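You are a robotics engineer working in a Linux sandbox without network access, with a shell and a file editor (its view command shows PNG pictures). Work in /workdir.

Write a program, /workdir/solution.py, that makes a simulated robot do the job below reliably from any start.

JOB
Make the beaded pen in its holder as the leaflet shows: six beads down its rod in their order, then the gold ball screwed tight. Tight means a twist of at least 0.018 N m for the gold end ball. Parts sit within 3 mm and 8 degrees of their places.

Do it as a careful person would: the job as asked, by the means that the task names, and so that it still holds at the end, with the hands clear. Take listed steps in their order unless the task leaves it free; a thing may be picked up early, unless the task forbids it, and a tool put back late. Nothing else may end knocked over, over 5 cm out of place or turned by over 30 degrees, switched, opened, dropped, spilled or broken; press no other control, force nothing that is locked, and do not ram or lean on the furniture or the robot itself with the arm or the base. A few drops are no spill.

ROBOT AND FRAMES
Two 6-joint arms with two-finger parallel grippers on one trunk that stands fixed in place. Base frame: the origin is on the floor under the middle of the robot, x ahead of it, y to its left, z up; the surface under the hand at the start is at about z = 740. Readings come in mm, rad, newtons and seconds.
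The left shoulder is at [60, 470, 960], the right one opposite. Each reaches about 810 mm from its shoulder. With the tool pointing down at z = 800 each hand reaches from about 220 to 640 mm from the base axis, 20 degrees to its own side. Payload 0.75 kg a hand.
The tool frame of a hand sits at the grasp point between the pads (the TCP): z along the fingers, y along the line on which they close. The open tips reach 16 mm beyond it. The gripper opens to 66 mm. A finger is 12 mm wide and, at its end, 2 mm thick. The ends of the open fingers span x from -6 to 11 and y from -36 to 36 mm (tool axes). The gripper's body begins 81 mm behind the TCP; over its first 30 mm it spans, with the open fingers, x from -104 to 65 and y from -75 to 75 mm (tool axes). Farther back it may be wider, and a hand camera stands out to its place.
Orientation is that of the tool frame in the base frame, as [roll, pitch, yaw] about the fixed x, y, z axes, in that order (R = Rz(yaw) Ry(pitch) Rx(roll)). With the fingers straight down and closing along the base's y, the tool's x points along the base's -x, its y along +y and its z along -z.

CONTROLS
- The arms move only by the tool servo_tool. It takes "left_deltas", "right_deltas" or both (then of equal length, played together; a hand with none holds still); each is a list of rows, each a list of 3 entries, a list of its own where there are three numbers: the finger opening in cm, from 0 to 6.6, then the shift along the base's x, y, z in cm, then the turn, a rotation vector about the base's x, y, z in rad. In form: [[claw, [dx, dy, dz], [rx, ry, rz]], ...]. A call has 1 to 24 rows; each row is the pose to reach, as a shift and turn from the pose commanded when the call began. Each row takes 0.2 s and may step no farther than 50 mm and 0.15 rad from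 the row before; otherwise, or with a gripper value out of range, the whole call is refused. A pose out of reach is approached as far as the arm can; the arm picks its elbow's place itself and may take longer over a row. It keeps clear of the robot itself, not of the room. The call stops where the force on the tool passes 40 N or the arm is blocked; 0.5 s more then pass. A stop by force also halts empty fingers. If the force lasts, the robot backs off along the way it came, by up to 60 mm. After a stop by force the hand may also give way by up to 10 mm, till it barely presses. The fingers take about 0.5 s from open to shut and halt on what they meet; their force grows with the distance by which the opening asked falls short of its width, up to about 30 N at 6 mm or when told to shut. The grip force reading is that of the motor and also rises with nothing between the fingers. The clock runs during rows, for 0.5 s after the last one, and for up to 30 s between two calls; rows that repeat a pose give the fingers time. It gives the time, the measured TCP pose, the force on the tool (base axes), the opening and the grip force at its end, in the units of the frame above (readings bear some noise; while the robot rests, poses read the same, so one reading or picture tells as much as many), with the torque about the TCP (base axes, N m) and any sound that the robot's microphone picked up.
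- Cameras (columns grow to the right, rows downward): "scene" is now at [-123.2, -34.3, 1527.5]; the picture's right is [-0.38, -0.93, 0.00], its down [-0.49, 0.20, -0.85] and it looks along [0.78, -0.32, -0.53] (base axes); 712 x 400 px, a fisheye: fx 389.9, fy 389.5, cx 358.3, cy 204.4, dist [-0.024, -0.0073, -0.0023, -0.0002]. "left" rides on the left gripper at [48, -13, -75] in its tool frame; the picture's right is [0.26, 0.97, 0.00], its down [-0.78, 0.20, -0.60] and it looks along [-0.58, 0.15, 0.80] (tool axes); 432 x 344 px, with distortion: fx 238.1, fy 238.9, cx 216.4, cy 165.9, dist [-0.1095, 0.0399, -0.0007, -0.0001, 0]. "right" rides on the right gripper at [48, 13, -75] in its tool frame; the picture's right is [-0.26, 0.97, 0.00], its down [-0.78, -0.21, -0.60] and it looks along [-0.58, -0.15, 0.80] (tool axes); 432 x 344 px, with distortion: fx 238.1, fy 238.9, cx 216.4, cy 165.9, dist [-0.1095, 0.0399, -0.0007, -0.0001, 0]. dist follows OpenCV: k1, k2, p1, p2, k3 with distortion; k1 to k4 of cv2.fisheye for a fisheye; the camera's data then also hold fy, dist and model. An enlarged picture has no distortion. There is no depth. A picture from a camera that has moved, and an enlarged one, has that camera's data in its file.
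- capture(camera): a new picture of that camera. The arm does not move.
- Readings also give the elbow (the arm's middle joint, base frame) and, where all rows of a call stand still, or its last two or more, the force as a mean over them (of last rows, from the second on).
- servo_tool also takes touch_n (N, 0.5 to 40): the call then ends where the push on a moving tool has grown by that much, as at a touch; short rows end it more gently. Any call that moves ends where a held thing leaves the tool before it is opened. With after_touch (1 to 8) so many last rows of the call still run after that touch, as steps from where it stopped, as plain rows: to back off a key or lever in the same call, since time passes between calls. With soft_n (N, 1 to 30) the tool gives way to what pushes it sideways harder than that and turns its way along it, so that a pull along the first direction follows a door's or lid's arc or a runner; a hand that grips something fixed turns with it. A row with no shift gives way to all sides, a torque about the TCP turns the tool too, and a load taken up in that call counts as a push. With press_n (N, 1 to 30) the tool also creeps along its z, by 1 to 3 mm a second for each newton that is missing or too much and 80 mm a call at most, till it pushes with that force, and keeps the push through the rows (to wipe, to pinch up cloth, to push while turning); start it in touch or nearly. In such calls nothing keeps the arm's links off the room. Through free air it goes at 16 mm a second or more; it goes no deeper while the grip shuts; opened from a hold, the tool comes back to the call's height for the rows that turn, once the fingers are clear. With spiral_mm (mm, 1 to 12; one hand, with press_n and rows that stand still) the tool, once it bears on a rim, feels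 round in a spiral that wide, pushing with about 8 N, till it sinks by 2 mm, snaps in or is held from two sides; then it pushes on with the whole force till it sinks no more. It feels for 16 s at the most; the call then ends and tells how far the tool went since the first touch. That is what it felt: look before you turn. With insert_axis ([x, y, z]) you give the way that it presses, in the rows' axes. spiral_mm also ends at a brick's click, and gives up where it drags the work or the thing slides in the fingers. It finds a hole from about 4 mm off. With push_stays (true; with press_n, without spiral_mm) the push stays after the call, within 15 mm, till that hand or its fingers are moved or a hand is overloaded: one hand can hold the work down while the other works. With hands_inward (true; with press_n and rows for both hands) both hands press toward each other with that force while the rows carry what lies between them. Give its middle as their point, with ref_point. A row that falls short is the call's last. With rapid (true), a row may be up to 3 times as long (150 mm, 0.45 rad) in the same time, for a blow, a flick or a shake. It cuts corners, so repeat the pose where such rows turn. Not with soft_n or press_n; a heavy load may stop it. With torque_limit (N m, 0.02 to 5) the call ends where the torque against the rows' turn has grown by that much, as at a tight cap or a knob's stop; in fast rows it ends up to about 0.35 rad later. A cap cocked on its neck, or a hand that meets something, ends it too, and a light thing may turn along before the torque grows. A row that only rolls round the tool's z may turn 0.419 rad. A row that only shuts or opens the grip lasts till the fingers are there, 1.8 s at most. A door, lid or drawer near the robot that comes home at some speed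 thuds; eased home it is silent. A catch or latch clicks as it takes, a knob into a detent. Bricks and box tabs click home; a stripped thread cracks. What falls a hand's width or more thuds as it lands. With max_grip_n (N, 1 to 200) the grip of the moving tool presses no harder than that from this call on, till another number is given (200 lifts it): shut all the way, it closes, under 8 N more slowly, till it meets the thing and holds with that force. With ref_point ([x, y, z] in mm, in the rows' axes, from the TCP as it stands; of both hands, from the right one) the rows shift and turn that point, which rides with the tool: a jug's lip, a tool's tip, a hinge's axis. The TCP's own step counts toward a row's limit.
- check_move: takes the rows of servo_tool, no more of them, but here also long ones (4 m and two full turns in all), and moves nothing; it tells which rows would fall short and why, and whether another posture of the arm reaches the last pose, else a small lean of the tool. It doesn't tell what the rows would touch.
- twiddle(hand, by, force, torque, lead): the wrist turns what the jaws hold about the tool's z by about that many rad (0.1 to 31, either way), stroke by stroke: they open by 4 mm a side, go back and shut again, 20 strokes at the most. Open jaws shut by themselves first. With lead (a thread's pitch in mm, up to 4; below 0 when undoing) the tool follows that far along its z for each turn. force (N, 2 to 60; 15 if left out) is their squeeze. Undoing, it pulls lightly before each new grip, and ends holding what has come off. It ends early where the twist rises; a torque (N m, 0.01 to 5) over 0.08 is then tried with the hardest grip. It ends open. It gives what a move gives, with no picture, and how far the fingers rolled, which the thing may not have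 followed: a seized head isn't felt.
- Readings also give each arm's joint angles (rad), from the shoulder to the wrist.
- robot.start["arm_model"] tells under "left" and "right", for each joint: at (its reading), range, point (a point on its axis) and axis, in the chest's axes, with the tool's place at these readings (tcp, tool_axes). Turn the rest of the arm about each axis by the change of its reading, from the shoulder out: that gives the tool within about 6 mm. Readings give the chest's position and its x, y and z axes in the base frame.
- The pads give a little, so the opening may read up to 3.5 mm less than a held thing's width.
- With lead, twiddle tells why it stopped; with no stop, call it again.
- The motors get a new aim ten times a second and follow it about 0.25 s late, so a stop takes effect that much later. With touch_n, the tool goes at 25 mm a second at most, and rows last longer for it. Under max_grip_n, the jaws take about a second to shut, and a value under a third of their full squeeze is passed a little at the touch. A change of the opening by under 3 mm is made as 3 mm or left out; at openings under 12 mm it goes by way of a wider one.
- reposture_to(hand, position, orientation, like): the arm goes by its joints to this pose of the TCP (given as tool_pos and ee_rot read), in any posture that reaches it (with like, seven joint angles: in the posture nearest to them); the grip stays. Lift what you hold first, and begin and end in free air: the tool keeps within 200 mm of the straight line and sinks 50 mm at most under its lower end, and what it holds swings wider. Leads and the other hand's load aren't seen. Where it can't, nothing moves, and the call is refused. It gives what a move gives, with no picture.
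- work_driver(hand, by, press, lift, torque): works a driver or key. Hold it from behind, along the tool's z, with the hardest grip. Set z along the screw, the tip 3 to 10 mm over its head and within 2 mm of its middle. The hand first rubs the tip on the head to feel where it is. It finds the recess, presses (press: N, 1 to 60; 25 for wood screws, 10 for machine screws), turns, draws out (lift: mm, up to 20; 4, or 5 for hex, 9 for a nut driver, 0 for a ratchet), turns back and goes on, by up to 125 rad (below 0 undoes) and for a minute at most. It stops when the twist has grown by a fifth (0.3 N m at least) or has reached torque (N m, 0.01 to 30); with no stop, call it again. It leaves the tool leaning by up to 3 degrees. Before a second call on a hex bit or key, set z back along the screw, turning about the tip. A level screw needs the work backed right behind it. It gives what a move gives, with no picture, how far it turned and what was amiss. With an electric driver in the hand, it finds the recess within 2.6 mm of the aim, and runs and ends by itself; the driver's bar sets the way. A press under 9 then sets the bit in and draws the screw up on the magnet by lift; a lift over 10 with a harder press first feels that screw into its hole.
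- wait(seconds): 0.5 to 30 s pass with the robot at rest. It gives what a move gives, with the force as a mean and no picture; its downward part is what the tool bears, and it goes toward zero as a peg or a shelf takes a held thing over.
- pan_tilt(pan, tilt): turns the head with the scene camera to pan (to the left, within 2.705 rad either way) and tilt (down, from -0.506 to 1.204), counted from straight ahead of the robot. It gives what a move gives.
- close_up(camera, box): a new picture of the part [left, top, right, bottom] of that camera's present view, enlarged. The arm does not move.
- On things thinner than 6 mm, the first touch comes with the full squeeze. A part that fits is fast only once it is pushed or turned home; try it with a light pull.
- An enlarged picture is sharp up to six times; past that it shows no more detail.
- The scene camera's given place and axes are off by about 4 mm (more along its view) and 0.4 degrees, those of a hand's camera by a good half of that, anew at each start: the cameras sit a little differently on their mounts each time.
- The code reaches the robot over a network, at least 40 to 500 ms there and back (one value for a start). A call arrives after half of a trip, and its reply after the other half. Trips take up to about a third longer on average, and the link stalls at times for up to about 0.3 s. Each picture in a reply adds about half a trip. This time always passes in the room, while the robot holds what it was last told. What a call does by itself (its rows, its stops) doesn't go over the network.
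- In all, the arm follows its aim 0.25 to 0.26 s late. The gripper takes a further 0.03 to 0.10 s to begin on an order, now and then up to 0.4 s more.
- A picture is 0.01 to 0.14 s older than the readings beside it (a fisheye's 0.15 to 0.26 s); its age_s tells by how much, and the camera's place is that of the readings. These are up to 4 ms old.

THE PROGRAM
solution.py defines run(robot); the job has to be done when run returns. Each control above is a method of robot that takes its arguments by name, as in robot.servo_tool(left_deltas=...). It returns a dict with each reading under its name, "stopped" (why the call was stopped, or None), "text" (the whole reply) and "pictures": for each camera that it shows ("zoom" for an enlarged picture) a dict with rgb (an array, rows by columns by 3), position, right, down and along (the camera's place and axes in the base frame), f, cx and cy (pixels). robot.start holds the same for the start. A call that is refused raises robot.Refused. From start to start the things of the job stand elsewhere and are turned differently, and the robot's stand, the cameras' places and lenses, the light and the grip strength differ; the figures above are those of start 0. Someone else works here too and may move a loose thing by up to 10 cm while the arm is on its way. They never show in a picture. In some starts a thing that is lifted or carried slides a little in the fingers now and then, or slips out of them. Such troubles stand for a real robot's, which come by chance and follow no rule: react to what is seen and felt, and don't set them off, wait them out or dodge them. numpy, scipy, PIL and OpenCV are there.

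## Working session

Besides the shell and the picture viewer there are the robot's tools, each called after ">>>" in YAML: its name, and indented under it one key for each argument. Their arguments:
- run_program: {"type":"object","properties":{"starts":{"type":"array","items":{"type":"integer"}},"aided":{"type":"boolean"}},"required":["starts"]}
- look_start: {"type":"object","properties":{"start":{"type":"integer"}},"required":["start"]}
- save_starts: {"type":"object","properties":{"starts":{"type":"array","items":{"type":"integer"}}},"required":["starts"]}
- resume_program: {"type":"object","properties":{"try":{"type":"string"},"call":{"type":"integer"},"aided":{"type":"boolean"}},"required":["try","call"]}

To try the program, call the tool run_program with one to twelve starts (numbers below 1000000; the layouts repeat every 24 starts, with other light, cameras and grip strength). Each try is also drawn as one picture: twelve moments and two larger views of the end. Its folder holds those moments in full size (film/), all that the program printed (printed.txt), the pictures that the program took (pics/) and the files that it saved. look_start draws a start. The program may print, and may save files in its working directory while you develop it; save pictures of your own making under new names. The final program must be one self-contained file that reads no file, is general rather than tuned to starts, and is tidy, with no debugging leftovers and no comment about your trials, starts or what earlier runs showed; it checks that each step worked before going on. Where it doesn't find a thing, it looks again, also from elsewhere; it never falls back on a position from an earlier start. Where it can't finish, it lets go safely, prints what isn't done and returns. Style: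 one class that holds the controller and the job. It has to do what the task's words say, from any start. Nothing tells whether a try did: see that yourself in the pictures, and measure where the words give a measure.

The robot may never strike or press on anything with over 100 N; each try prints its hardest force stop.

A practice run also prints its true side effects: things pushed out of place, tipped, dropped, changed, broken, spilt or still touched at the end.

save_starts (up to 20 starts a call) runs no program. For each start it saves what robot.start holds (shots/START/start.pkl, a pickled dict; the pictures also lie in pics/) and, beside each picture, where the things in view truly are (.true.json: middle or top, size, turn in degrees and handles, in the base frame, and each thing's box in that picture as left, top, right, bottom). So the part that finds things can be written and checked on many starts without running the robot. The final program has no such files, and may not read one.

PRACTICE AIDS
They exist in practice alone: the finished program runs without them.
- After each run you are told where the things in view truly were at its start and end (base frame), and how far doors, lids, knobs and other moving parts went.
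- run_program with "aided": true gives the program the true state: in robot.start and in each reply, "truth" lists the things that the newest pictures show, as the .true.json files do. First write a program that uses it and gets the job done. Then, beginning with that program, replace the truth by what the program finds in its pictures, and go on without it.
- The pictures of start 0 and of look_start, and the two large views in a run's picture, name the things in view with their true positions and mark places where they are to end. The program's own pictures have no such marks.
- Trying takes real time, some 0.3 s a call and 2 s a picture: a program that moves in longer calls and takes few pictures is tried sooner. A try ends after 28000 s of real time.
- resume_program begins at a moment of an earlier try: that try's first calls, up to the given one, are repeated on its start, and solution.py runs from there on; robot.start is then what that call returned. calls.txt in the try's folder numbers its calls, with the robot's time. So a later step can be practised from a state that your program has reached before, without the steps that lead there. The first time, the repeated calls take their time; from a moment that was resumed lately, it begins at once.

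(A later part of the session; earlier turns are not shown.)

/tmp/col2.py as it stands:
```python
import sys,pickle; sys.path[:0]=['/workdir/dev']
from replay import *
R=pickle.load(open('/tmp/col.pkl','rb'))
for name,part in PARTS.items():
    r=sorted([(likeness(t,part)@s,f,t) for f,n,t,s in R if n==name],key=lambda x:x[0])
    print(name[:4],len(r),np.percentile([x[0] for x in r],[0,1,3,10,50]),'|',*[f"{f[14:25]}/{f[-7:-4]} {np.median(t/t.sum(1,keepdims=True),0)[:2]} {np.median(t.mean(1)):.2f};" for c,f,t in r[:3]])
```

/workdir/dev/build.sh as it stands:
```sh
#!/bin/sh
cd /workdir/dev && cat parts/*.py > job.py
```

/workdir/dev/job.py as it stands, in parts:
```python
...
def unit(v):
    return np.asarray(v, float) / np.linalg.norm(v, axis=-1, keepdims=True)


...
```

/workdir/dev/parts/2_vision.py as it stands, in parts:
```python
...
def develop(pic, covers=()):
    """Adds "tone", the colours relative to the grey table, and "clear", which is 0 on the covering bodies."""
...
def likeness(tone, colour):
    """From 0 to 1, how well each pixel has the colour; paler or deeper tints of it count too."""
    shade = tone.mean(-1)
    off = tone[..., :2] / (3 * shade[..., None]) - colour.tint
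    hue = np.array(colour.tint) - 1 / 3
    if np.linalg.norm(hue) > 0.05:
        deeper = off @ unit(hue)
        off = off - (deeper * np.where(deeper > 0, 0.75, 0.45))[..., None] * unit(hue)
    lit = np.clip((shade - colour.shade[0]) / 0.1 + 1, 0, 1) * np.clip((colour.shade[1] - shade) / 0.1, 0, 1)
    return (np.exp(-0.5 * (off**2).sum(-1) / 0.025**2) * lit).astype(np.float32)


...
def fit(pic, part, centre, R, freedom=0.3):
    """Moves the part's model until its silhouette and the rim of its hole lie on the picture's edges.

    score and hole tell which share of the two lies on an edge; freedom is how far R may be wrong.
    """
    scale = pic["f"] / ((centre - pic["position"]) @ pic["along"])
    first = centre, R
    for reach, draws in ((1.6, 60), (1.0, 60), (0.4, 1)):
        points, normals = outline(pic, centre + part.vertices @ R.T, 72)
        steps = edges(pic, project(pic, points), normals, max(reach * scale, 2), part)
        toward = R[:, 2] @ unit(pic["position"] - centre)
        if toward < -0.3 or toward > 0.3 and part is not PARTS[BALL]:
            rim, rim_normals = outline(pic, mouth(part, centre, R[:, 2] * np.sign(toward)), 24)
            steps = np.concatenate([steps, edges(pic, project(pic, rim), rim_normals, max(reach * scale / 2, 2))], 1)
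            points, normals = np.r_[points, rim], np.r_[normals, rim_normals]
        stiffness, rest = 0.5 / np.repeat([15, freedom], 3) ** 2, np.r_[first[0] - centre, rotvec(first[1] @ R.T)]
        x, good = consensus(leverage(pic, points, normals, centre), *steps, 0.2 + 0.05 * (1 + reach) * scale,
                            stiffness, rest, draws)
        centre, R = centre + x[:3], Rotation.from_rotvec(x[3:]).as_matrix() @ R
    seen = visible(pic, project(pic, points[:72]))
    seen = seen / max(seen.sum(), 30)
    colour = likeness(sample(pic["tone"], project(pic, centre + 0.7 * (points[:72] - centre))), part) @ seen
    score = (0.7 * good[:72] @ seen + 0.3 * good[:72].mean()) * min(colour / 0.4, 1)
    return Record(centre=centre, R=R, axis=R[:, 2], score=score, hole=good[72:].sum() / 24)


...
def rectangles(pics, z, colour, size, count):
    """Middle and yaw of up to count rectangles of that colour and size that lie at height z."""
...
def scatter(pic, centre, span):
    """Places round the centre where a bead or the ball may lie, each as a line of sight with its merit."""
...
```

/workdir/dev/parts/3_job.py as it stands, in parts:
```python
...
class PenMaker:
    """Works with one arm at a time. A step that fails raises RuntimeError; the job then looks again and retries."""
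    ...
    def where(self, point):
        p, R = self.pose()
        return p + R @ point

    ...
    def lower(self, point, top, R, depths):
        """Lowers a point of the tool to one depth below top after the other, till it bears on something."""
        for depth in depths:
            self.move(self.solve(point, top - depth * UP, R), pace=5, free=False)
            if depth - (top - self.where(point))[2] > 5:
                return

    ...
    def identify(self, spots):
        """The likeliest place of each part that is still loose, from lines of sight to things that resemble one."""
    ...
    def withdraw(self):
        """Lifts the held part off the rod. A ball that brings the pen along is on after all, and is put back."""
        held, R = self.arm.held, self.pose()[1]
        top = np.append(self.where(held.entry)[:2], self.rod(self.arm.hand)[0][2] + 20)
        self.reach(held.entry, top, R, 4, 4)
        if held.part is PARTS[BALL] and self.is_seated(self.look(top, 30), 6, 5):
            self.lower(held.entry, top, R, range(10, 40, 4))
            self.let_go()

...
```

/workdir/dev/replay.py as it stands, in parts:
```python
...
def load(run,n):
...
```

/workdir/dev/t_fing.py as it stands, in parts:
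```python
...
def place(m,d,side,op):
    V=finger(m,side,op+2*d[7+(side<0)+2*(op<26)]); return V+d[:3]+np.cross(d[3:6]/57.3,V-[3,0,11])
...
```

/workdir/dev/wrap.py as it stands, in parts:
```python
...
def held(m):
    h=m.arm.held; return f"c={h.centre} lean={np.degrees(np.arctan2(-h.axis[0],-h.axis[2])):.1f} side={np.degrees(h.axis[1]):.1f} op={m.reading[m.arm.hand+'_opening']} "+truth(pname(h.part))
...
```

```bash
cd /workdir; python3 - <<'E'
s=open('dev/parts/2_vision.py').read()
def rep(a,b):
    global s
    assert s.count(a)==1,a
    s=s.replace(a,b)
rep('''        off = off - (deeper * np.where(deeper > 0, 0.75, 0.45))[..., None] * unit(hue)
''','''        off = off - (deeper * np.where(deeper > 0, 0.75, 0.45))[..., None] * unit(hue)
    else:
        off[..., 0] *= np.where(off[..., 0] < 0, 0.45, 1)  # greys look bluish in a picture that is mostly wood
''')
rep('min(colour / 0.4, 1)','min(colour / 0.33, 1)')
open('dev/parts/2_vision.py','w').write(s)
s=open('dev/parts/3_job.py').read()
rep('self.lower(held.entry, top, R, range(10, 40, 4))','self.lower(held.entry, top, R, (20, 24, 28))')
open('dev/parts/3_job.py','w').write(s)
E
sh dev/build.sh; python3 /tmp/col2.py | cut -c1-60; cat > /tmp/sc.py <<'E'
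import sys,glob,json; sys.path[:0]=['/workdir/dev','/tmp']
import cv2,numpy as np,job,job_033
from multiprocessing import Pool
cv2.setNumThreads(1)
def pic(f):
    d=json.load(open(f)); d={k:np.array(v) if isinstance(v,list) else v for k,v in d.items()}; d['rgb']=cv2.imread(f[:-4]+'png')[:,:,::-1]; return d
def one(r):
    sc=[x for x in sorted(glob.glob(r+'/pics/*_zoom.json')) if json.load(open(x))['position'][2]>1400]
    out=[]
    for J in (job_033,job):
        tiles=[J.develop(pic(x)) for x in sc[2:4]]
        m=J.PenMaker.__new__(J.PenMaker); m.done=[]; m.misses=[]
        m.pen=J.rectangles(tiles,745,J.HOLDER,J.PLATE_SIZE,1)[0]; m.boards=J.rectangles(tiles,752,J.WOOD,J.BOARD_SIZE,2)
        spots=[s for p,c in zip(tiles,J.TILES) for s in J.scatter(p,c,290)]
        it=m.identify(spots); o=''
        for n in ('white round bead','black flat bead'):
            if n in it:
                second=max([s.merit for s in spots if s.name==n and np.linalg.norm(s.place-it[n].place)>25]+[0])
                o+=f" {n[:2]} {it[n].place.round().astype(int)} {it[n].merit:.2f}/{second:.2f}"
        out.append(o+f' n={len(it)}')
    return r[14:]+' | '.join(out)
with Pool(2) as p: print(*p.map(one,sorted(glob.glob('/workdir/runs/03[03]*'))),sep='\n')
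E
python3 /tmp/sc.py
```

```text
whit 193 [0.38 0.41 0.5  0.56 0.78] | 032_start65/007 [0.34 
teal 185 [0.37 0.39 0.43 0.53 0.84] | 032_start63/025 [0.21 
blac 187 [0.43 0.45 0.48 0.61 0.83] | 033_start86/023 [0.37 
pink 191 [0.73 0.75 0.78 0.84 0.98] | 032_start67/039 [0.45 
yell 187 [0.35 0.49 0.52 0.59 0.84] | 033_start87/050 [0.43 
purp 256 [0.61 0.65 0.72 0.78 0.91] | 033_start48/059 [0.34 
gold 256 [0.76 0.8  0.84 0.88 0.94] | 030_start28/067 [0.45 
030_start24 wh [369  77 749] 0.86/0.26 bl [ 511 -171  763] 0.80/0.00 n=10 |  wh [369  77 749] 0.86/0.26 bl [ 511 -171  763] 0.81/0.00 n=10
030_start25 wh [333 -83 748] 0.85/0.27 bl [459   4 763] 0.75/0.00 n=10 |  wh [333 -83 748] 0.86/0.27 bl [459   4 763] 0.76/0.00 n=10
030_start26 wh [567  83 748] 0.83/0.31 bl [ 525 -157  763] 0.76/0.00 n=10 |  wh [567  83 748] 0.84/0.31 bl [ 525 -157  763] 0.78/0.00 n=10
030_start27 wh [429  56 748] 0.74/0.26 bl [ 554 -144  763] 0.74/0.00 n=10 |  wh [429  56 748] 0.74/0.26 bl [ 554 -144  763] 0.77/0.00 n=10
030_start28 wh [ 393 -202  748] 0.87/0.26 bl [ 571 -212  763] 0.77/0.00 n=10 |  wh [ 393 -202  748] 0.88/0.26 bl [ 571 -212  763] 0.79/0.00 n=10
030_start29 wh [584  58 748] 0.83/0.27 bl [ 432 -119  763] 0.80/0.00 n=10 |  wh [584  58 748] 0.83/0.27 bl [ 432 -119  763] 0.81/0.00 n=10
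030_start30 wh [ 583 -115  748] 0.82/0.27 bl [ 511 -171  763] 0.80/0.00 n=10 |  wh [ 583 -115  748] 0.82/0.27 bl [ 511 -171  763] 0.81/0.00 n=10
030_start31 wh [ 556 -216  748] 0.80/0.30 bl [ 424 -263  763] 0.81/0.00 n=10 |  wh [ 556 -216  748] 0.80/0.30 bl [ 424 -263  763] 0.82/0.00 n=10
030_start32 wh [382  74 748] 0.84/0.34 bl [522 -97 763] 0.76/0.00 n=10 |  wh [382  74 748] 0.84/0.34 bl [522 -97 763] 0.77/0.00 n=10
030_start33 wh [400 -19 748] 0.85/0.29 bl [546 -79 763] 0.75/0.00 n=10 |  wh [400 -19 748] 0.85/0.29 bl [546 -79 763] 0.77/0.00 n=10
030_start34 wh [494 -87 748] 0.83/0.27 bl [ 468 -177  763] 0.75/0.00 n=10 |  wh [494 -87 748] 0.83/0.27 bl [ 468 -177  763] 0.76/0.00 n=10
030_start35 wh [497 -56 748] 0.81/0.37 bl [ 423 -182  763] 0.76/0.00 n=10 |  wh [497 -56 748] 0.82/0.38 bl [ 423 -182  763] 0.77/0.00 n=10
033_start48 wh [357  76 748] 0.85/0.27 bl [ 497 -172  763] 0.74/0.00 n=10 |  wh [357  76 748] 0.85/0.28 bl [ 496 -172  763] 0.76/0.00 n=10
033_start49 wh [324 -73 748] 0.85/0.30 bl [449  15 763] 0.81/0.00 n=10 |  wh [324 -73 748] 0.86/0.30 bl [449  15 763] 0.82/0.00 n=10
033_start50 wh [568  81 748] 0.81/0.29 bl [ 526 -159  763] 0.75/0.00 n=10 |  wh [568  81 748] 0.81/0.29 bl [ 526 -159  763] 0.76/0.00 n=10
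033_start53 wh [577  52 748] 0.82/0.34 bl [ 426 -121  763] 0.80/0.00 n=10 |  wh [577  52 748] 0.82/0.34 bl [ 426 -121  763] 0.81/0.00 n=10
033_start84 wh [586 -97 748] 0.82/0.29 bl [ 473 -231  763] 0.77/0.00 n=10 |  wh [586 -97 748] 0.83/0.29 bl [ 473 -231  763] 0.79/0.00 n=10
033_start85 wh [ 454 -306  760] 0.84/0.31 bl [ 502 -215  763] 0.76/0.00 n=10 |  wh [ 454 -306  760] 0.84/0.31 bl [ 502 -215  763] 0.79/0.00 n=10
033_start86 wh [410 113 748] 0.79/0.26 bl [571 -89 763] 0.75/0.00 n=10 |  wh [410 113 748] 0.84/0.26 bl [571 -89 763] 0.76/0.00 n=10
033_start87 wh [ 587 -149  748] 0.56/0.35 bl [ 547 -147  763] 0.74/0.00 n=10 |  wh [ 587 -149  748] 0.56/0.35 bl [ 547 -147  763] 0.77/0.00 n=10
033_start88 wh [520 142 749] 0.29/0.27 bl [432 -13 763] 0.80/0.00 n=10 |  wh [520 142 749] 0.29/0.27 bl [432 -13 763] 0.82/0.00 n=10
033_start89 wh [ 596 -105  748] 0.84/0.36 bl [500 -59 763] 0.76/0.00 n=10 |  wh [ 596 -105  748] 0.84/0.36 bl [500 -59 763] 0.77/0.00 n=10
033_start90 wh [ 567 -112  748] 0.81/0.32 bl [ 490 -190  763] 0.77/0.00 n=10 |  wh [ 567 -112  748] 0.83/0.32 bl [ 490 -190  763] 0.80/0.00 n=10
033_start91 wh [410 -29 749] 0.85/0.28 bl [ 398 -182  763] 0.78/0.00 n=10 |  wh [410 -29 749] 0.86/0.28 bl [ 398 -182  763] 0.82/0.00 n=10
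```

```bash
cd /workdir && sh dev/build.sh && wc -l dev/job.py && awk 'length>120' dev/job.py | head && sed -n 1,330p dev/job.py
```

```text
1315 dev/job.py
"""Threads six beads on the rod of a pen that stands in its holder, and screws the gold end ball on.

Lengths are in mm and angles in rad. The scene camera gives a rough map of the table. Whatever needs
precision is measured by the working hand's own camera, relative to that hand's fingers.
"""
from itertools import combinations, product
from types import SimpleNamespace as Record

import cv2
import numpy as np
from scipy.ndimage import gaussian_filter1d, maximum_filter1d
from scipy.spatial.transform import Rotation

UP = np.array([0.0, 0.0, 1.0])

# The arms. Joints: waist, shoulder, elbow, forearm roll, wrist pitch, wrist roll.
SIDE = {"left": -1, "right": 1}
SHOULDER = {"left": np.array([60.0, 470.0, 960.0]), "right": np.array([60.0, -470.0, 960.0])}
UPPER_ARM, FOREARM, HAND, ELBOW_KINK = 305.85, 300.0, 199.7, 0.196
JOINT_LOW = np.array([-2.9, -1.2, 0.53, -2.6, 0.25, -2.95])
JOINT_HIGH = np.array([2.9, 1.19, 2.6, 2.6, 2.1, 2.95])
JOINT_SAG = np.array([0, 0.021, 0.011, 0, 0.002, 0])  # how far gravity draws a joint beyond its aim
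JOINT_DRAG = np.array([0.004, 0.013, 0.006, 0.003, 0.003, 0.008])  # how far friction keeps it short of its aim
PARKED = np.array([0.15, -0.05, 1.45, 0.0, 1.3, 0.0])
ROLL = np.array([0, 0, 0, 0, 0, 1.0])
GRIP_POINT = np.array([3.5, 0.0, 11.0])  # where a part's middle belongs, in the tool frame
SPIN_POINT = np.array([1.0, 0.0, 11.0])  # the same for screwing: near the roll's axis, the tips clear of the beads
CAMERA_POINT = {"left": np.array([48, -12.7, -75]), "right": np.array([48, 12.7, -75])}
LEAST_TILT, MOST_TILT = -0.63, 0.74  # beyond these the hand's body or its camera would meet the table
HOVER = 55
CIRCLE = np.array([(np.cos(a), np.sin(a)) for a in np.arange(90) * np.pi / 45])
CAMERA_AXES = ("right", "down", "along")

# The work.
TABLE, BOARD_TOP, PEDESTAL_TOP, PEG_TOP, HOLDER_TOP, COLLAR_TOP, ROD_TOP = 740, 752, 758, 764, 796, 817, 913
BOARD_SIZE, PLATE_SIZE = (104, 160), (62, 100)
PEGS = np.array([(28, 27), (28, -27), (-28, 54), (-28, 0), (-28, -54)], float)
ROD_RADIUS, MOUTH_RADIUS = 1.35, 3.1
STUB, SEATED, SCREWED = 14.5, 20.5, 16.5  # above the last bead's middle: the rod's end, the loose and the tight ball
TURNING_GRIP = 10  # N; fingers that slip round the ball with this grip twist it by some 0.05 N m
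TILES = np.array([(480, 260, 745), (480, -180, 745)], float)  # middles of the two views that cover the table
WOOD = Record(tint=(0.425, 0.338), shade=(0.7, 1.8))
STEEL = Record(tint=(0.342, 0.333), shade=(0.55, 0.95))
HOLDER = Record(tint=(0.433, 0.317), shade=(0.2, 0.62))


def solid(profile, tint, shade=(0.1, 2.0), sides=32):
    """A turned part, from the (radius, height) corners of its profile, its chromaticity and its range of brightness."""
    angles = np.arange(sides) * 2 * np.pi / sides
    vertices = np.array([(r * np.cos(a), r * np.sin(a), z) for r, z in profile for a in angles])
    size = np.mean([max(r * np.cos(a) + z * np.sin(a) for r, z in profile) for a in np.linspace(0, np.pi / 2, 10)])
    radius, half = np.max(profile, 0)
    return Record(vertices=vertices, radius=radius, half=half, size=size, sides=sides, tint=tint, shade=shade)


def mirrored(*corners):
    return [(r, side * z) for r, z in corners for side in (-1, 1)]


ROUND = mirrored(*[(np.sqrt(9.5**2 - z**2), z) for z in (0.9, 2.7, 4.4, 5.9, 7.3, 8.5)])
FLAT = mirrored((9.45, 3), (6.85, 5))
FACETED = mirrored((10.5, 4.5), (6.45, 7.5))
RIBBED = mirrored((12.05, 2.4), (11.1, 5.5), (9.05, 8.5), (6.6, 10.5))
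LAST_BEAD, BALL = "purple round bead", "gold end ball"
PARTS = {  # in the leaflet's order
    "white round bead": solid(ROUND, (0.335, 0.330), shade=(0.5, 3.0)),
    "teal faceted bead": solid(FACETED, (0.150, 0.421), sides=8),
    "black flat bead": solid(FLAT, (0.339, 0.327), shade=(0.0, 0.5)),
    "pink ribbed bead": solid(RIBBED, (0.439, 0.238)),
    "yellow flat bead": solid(FLAT, (0.486, 0.406)),
    LAST_BEAD: solid(ROUND, (0.324, 0.215)),
    BALL: solid([(4.4, -8), (7.95, -4.55), (7.95, 3.45), (6.05, 6.9), (3.5, 8)], (0.445, 0.361), shade=(0.15, 3.0)),
}
SPARES = {
    "blue faceted bead": solid(FACETED, (0.205, 0.282), sides=8),
    "red round bead": solid(ROUND, (0.572, 0.206)),
    "green ribbed bead": solid(RIBBED, (0.272, 0.469)),
}


# ---------------------------------------------------------------- geometry

def unit(v):
    return np.asarray(v, float) / np.linalg.norm(v, axis=-1, keepdims=True)


def across(v, axis):
    """The share of v that is square to the axis."""
    return v - axis * (v @ axis)


def angle(a, b):
    return np.arccos(np.clip(a @ b, -1, 1))


def bearing(v):
    return np.arctan2(v[1], v[0])


def turn(axis, by):
    c, s = np.cos(by), np.sin(by)
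    return np.array({"x": [[1, 0, 0], [0, c, -s], [0, s, c]], "y": [[c, 0, s], [0, 1, 0], [-s, 0, c]],
                     "z": [[c, -s, 0], [s, c, 0], [0, 0, 1]]}[axis], float)


def rotvec(R):
    return Rotation.from_matrix(R).as_rotvec()


def frame(axis, sideways=(0.3, 0.9, 0.1)):
    """Axes with z along the axis and y as near to sideways as can be."""
    y = unit(across(np.asarray(sideways, float), axis))
    return np.c_[np.cross(y, axis), y, axis]


def swing(a, b):
    """The shortest turn that takes direction a to direction b."""
    return Rotation.from_rotvec(np.cross(a, b) / np.sinc(angle(a, b) / np.pi)).as_matrix()


def leaning(heading, tilt):
    """Tool axes with the fingers leaning toward the heading. A tilt above 0 has the camera on the low side."""
    return turn("z", heading) @ turn("y", -tilt) @ np.diag([-1.0, 1.0, -1.0])


def forward(hand, q):
    """The tool's place and axes, and the elbow's place."""
    s = SIDE[hand]
    waist = turn("z", s * q[0])
    fore = waist @ turn("y", q[1] + q[2] - np.pi / 2)
    elbow = SHOULDER[hand] + waist @ turn("y", q[1] + ELBOW_KINK) @ UP * UPPER_ARM
    R = fore @ turn("x", s * q[3]) @ turn("y", q[4]) @ turn("x", s * q[5]) @ turn("y", np.pi / 2)
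    return elbow + FOREARM * fore[:, 0] + HAND * R[:, 2], R, elbow


def inverse(hand, p, R, slack=0.0):
    """Joint angles for a tool pose, or None where it lies beyond the arm's easy range widened by slack."""
    wrist = p - HAND * R[:, 2] - SHOULDER[hand]
    span = np.linalg.norm(wrist)
    if not 150 < span < UPPER_ARM + FOREARM:
        return None
    bend = np.pi - np.arccos((UPPER_ARM**2 + FOREARM**2 - span**2) / (2 * UPPER_ARM * FOREARM))
    lift = np.arccos(wrist[2] / span) - np.arccos((UPPER_ARM**2 + span**2 - FOREARM**2) / (2 * UPPER_ARM * span))
    M = (turn("z", bearing(wrist)) @ turn("y", lift + bend - np.pi / 2)).T @ R
    twist, flex = np.arctan2(M[1, 2], -M[2, 2]), np.arccos(np.clip(M[0, 2], -1, 1))
    N = (turn("x", twist) @ turn("y", flex)).T @ M
    s = SIDE[hand]
    q = np.array([s * bearing(wrist), lift - ELBOW_KINK, bend + ELBOW_KINK, s * twist, flex,
                  s * np.arctan2(N[1, 0], -N[2, 0])])
    room = slack * np.array([0.1, 0.02, 0.2, 0.3, 0.12, 0.08])
    return q if np.all(q > JOINT_LOW - room) and np.all(q < JOINT_HIGH + room) else None


def levelled(hand, q, height):
    """Joint angles that have the tool at that height above or below its place at q, drawn in where it must be."""
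    p, R, _ = forward(hand, q)
    wrist = p + (height - p[2]) * UP - HAND * R[:, 2] - SHOULDER[hand]
    wrist[:2] *= min(1, np.sqrt(596**2 - wrist[2] ** 2) / np.linalg.norm(wrist[:2]))
    there = inverse(hand, SHOULDER[hand] + wrist + HAND * R[:, 2], R, slack=99)
    return np.clip(np.unwrap([q, there], axis=0)[1], JOINT_LOW, JOINT_HIGH)


def raised(hand, q, height):
    return q if forward(hand, q)[0][2] >= height else levelled(hand, q, height)


def finger_corners(side, opening, length):
    """Corners of the wedge that ends a finger, in the tool frame."""
    corners = []
    for back in (0, length):
        for x, z in ((8.99 + 0.2 * back, 15.7 - back), (-0.85 - 0.349 * back, min(15.25, 15.7 - back))):
            corners += [(x, side * (opening / 2 + y), z) for y in (0.098 * back - 0.12, 0.443 * back + 1.59)]
    return np.array(corners)


def finger_spheres(opening):
    """Spheres (x, y, z, radius) that fill the fingers, in the tool frame."""
    spheres = []
    for back in (1, 5, 10, 17, 26, 38, 52, 66):
        r = min(1 + 0.23 * back, 13)
        spread = max(6 + 0.28 * back - r, 0)
        spheres += [(3.5 + i * spread, side * (opening / 2 + r), 16 - back, r) for i in (-1, 0, 1) for side in (-1, 1)]
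    return np.array(spheres)


def body_spheres(hand):
    """Spheres that fill the gripper's body, its cameras and the wrist, in the tool frame."""
    spheres = [(3 + x, y, -93, 17) for x in (-7, 7) for y in range(-60, 61, 20)]
    spheres += [(48, 13 * SIDE[hand], -75, 15), (30, 10 * SIDE[hand], -85, 9), (-45, 0, -125, 18)]
    spheres += [(x, y, z, 20) for x, z in ((-72, -120), (-96, -108)) for y in (-7, 7)]
    return np.array(spheres + [(0, 0, z, 34) for z in (-122, -148, -174, -200)], float)


def placed(spheres, p, R):
    return np.c_[p + spheres[:, :3] @ R.T, spheres[:, 3]]


def block(middle, top, size=(0, 0), yaw=0.0, radius=0.0):
    """An obstacle: an upright prism over a rectangle that is widened by a radius."""
    return middle[0], middle[1], size[0] / 2, size[1] / 2, yaw, radius, top


def gap(spheres, blocks):
    """The least distance between any sphere and any obstacle."""
    x, y, half_x, half_y, yaw, radius, top = np.asarray(blocks, float).T
    dx, dy = spheres[:, :1] - x, spheres[:, 1:2] - y
    a = np.abs(dx * np.cos(yaw) + dy * np.sin(yaw)) - half_x
    b = np.abs(dy * np.cos(yaw) - dx * np.sin(yaw)) - half_y
    beside = np.hypot(np.maximum(a, 0), np.maximum(b, 0)) + np.minimum(np.maximum(a, b), 0) - radius
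    above = spheres[:, 2:3] - top
    apart = np.hypot(np.maximum(beside, 0), np.maximum(above, 0)) + np.minimum(np.maximum(beside, above), 0)
    return float((apart - spheres[:, 3:]).min())


def pegs(board):
    return board.middle[:2] + PEGS @ turn("z", board.yaw)[:2, :2].T


def resting_place(spot, boards):
    """Where a part that is seen along a line of sight has its middle: on a peg, on a board or on the table."""
    on_peg, on_board, on_table = (at_height(spot.origin, spot.sight, floor + spot.part.half)
                                  for floor in (PEDESTAL_TOP, BOARD_TOP, TABLE))
    for board in boards:
        if np.linalg.norm(pegs(board) - on_peg[:2], axis=1).min() < 9:
            return on_peg
        if np.all(np.abs((on_board - board.middle) @ turn("z", board.yaw))[:2] < np.array(BOARD_SIZE) / 2 - 2):
            return on_board
    return on_table


def stack_height(names):
    return sum(2 * PARTS[name].half for name in names)


def pointing_back(part, axis):
    """A part's axis in the tool frame. Of a bead, whose ends are alike, it is the end that points to the wrist."""
    return axis if part is PARTS[BALL] or axis[2] < 0 else -axis


# ---------------------------------------------------------------- pictures

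def camera_axes(pic):
    return np.transpose([pic[key] for key in CAMERA_AXES])


def mounted(pic, mount, p, R):
    """The picture with the pose of a camera that has this mount on a tool at p and R."""
    return dict(pic, position=p + R @ mount[0], **dict(zip(CAMERA_AXES, (R @ mount[1]).T)))


def project(pic, points):
    d = np.asarray(points, float) - pic["position"]
    x = np.stack([d @ pic["right"], d @ pic["down"]], -1) / np.maximum(d @ pic["along"], 1.0)[..., None]
    r = np.linalg.norm(x, axis=-1, keepdims=True) + 1e-12
    if pic.get("model") == "fisheye":
        t = np.arctan(r)
        x = x * t / r * (1 + sum(k * t ** (2 * i + 2) for i, k in enumerate(pic["dist"])))
    elif "dist" in pic:
        x = x * (1 + pic["dist"][0] * r**2 + pic["dist"][1] * r**4)
    return x * [pic["f"], pic.get("fy", pic["f"])] + [pic["cx"], pic["cy"]]


def ray(pic, u):
    u = np.asarray(u, float)
    x, y = u[..., :1] - pic["cx"], u[..., 1:] - pic["cy"]
    return unit(pic["f"] * pic["along"] + x * pic["right"] + y * pic["down"])


def at_height(origin, direction, z):
    return origin + direction * (z - origin[2]) / direction[..., 2:]


def sample(image, u, border=cv2.BORDER_REPLICATE):
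    u = np.asarray(u, np.float32)
    values = cv2.remap(image, u.reshape(-1, u.shape[-2], 2), None, cv2.INTER_LINEAR, borderMode=border)
    return values.reshape(u.shape[:-1] + image.shape[2:])


def develop(pic, covers=()):
    """Adds "tone", the colours relative to the grey table, and "clear", which is 0 on the covering bodies."""
    rgb = cv2.GaussianBlur(pic["rgb"].astype(np.float32), (0, 0), 0.7) + 2
    clear = np.ones(rgb.shape[:2], np.float32)
    for corners in covers:
        cv2.fillConvexPoly(clear, cv2.convexHull(np.round(project(pic, corners)).astype(np.int32)), 0)
    some = rgb[::4, ::4][clear[::4, ::4] > 0]
    grey = some[(np.ptp(some, axis=1) < 0.13 * some.sum(1)) & (some.sum(1) > 210)]
    white = np.median(grey, 0) if len(grey) > 100 else np.float32([140, 133, 118])
    return dict(pic, tone=rgb / white, clear=cv2.erode(clear, np.ones((7, 7))))


def facing(pic, centre, scale, span, up=None):
    """The picture as a camera aimed straight at the centre would show it, with scale pixels to the mm."""
    along = unit(centre - pic["position"])
    down = unit(across(pic["down"] if up is None else -up, along))
    half = int(scale * span)
    view = dict(position=pic["position"], right=np.cross(down, along), down=down, along=along, cx=half, cy=half,
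                f=scale * np.linalg.norm(centre - pic["position"]))
    u = project(pic, pic["position"] + 100 * ray(view, pixels(view)))
    smooth = cv2.GaussianBlur(pic["tone"], (0, 0), max(0.5 * pic["f"] / view["f"], 0.3))
    return dict(view, tone=sample(smooth, u), clear=sample(pic["clear"], u, cv2.BORDER_CONSTANT))


def likeness(tone, colour):
    """From 0 to 1, how well each pixel has the colour; paler or deeper tints of it count too."""
    shade = tone.mean(-1)
    off = tone[..., :2] / (3 * shade[..., None]) - colour.tint
    hue = np.array(colour.tint) - 1 / 3
    if np.linalg.norm(hue) > 0.05:
        deeper = off @ unit(hue)
        off = off - (deeper * np.where(deeper > 0, 0.75, 0.45))[..., None] * unit(hue)
    else:
        off[..., 0] *= np.where(off[..., 0] < 0, 0.45, 1)  # greys look bluish in a picture that is mostly wood
    lit = np.clip((shade - colour.shade[0]) / 0.1 + 1, 0, 1) * np.clip((colour.shade[1] - shade) / 0.1, 0, 1)
    return (np.exp(-0.5 * (off**2).sum(-1) / 0.025**2) * lit).astype(np.float32)


def grain(view, faint):
    """Edge directions as the cosine and sine of their doubled angle, faded where an edge is faint."""
    root = np.sqrt(view["tone"])
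    root -= 0.9 * cv2.GaussianBlur(root, (0, 0), 3)
    gx, gy = cv2.Sobel(root, cv2.CV_32F, 1, 0) / 8, cv2.Sobel(root, cv2.CV_32F, 0, 1) / 8
    xx, yy, xy = (gx * gx).sum(2), (gy * gy).sum(2), (gx * gy).sum(2)
    weight = view["clear"] / (xx + yy + faint**2)
    return (xx - yy) * weight, 2 * xy * weight


def stencil(points, values):
    """A filter kernel that holds the values at the points."""
    k = int(np.abs(points).max()) + 4
    kernel = np.zeros((2 * k + 1, 2 * k + 1, values.shape[1]), np.float32)
```

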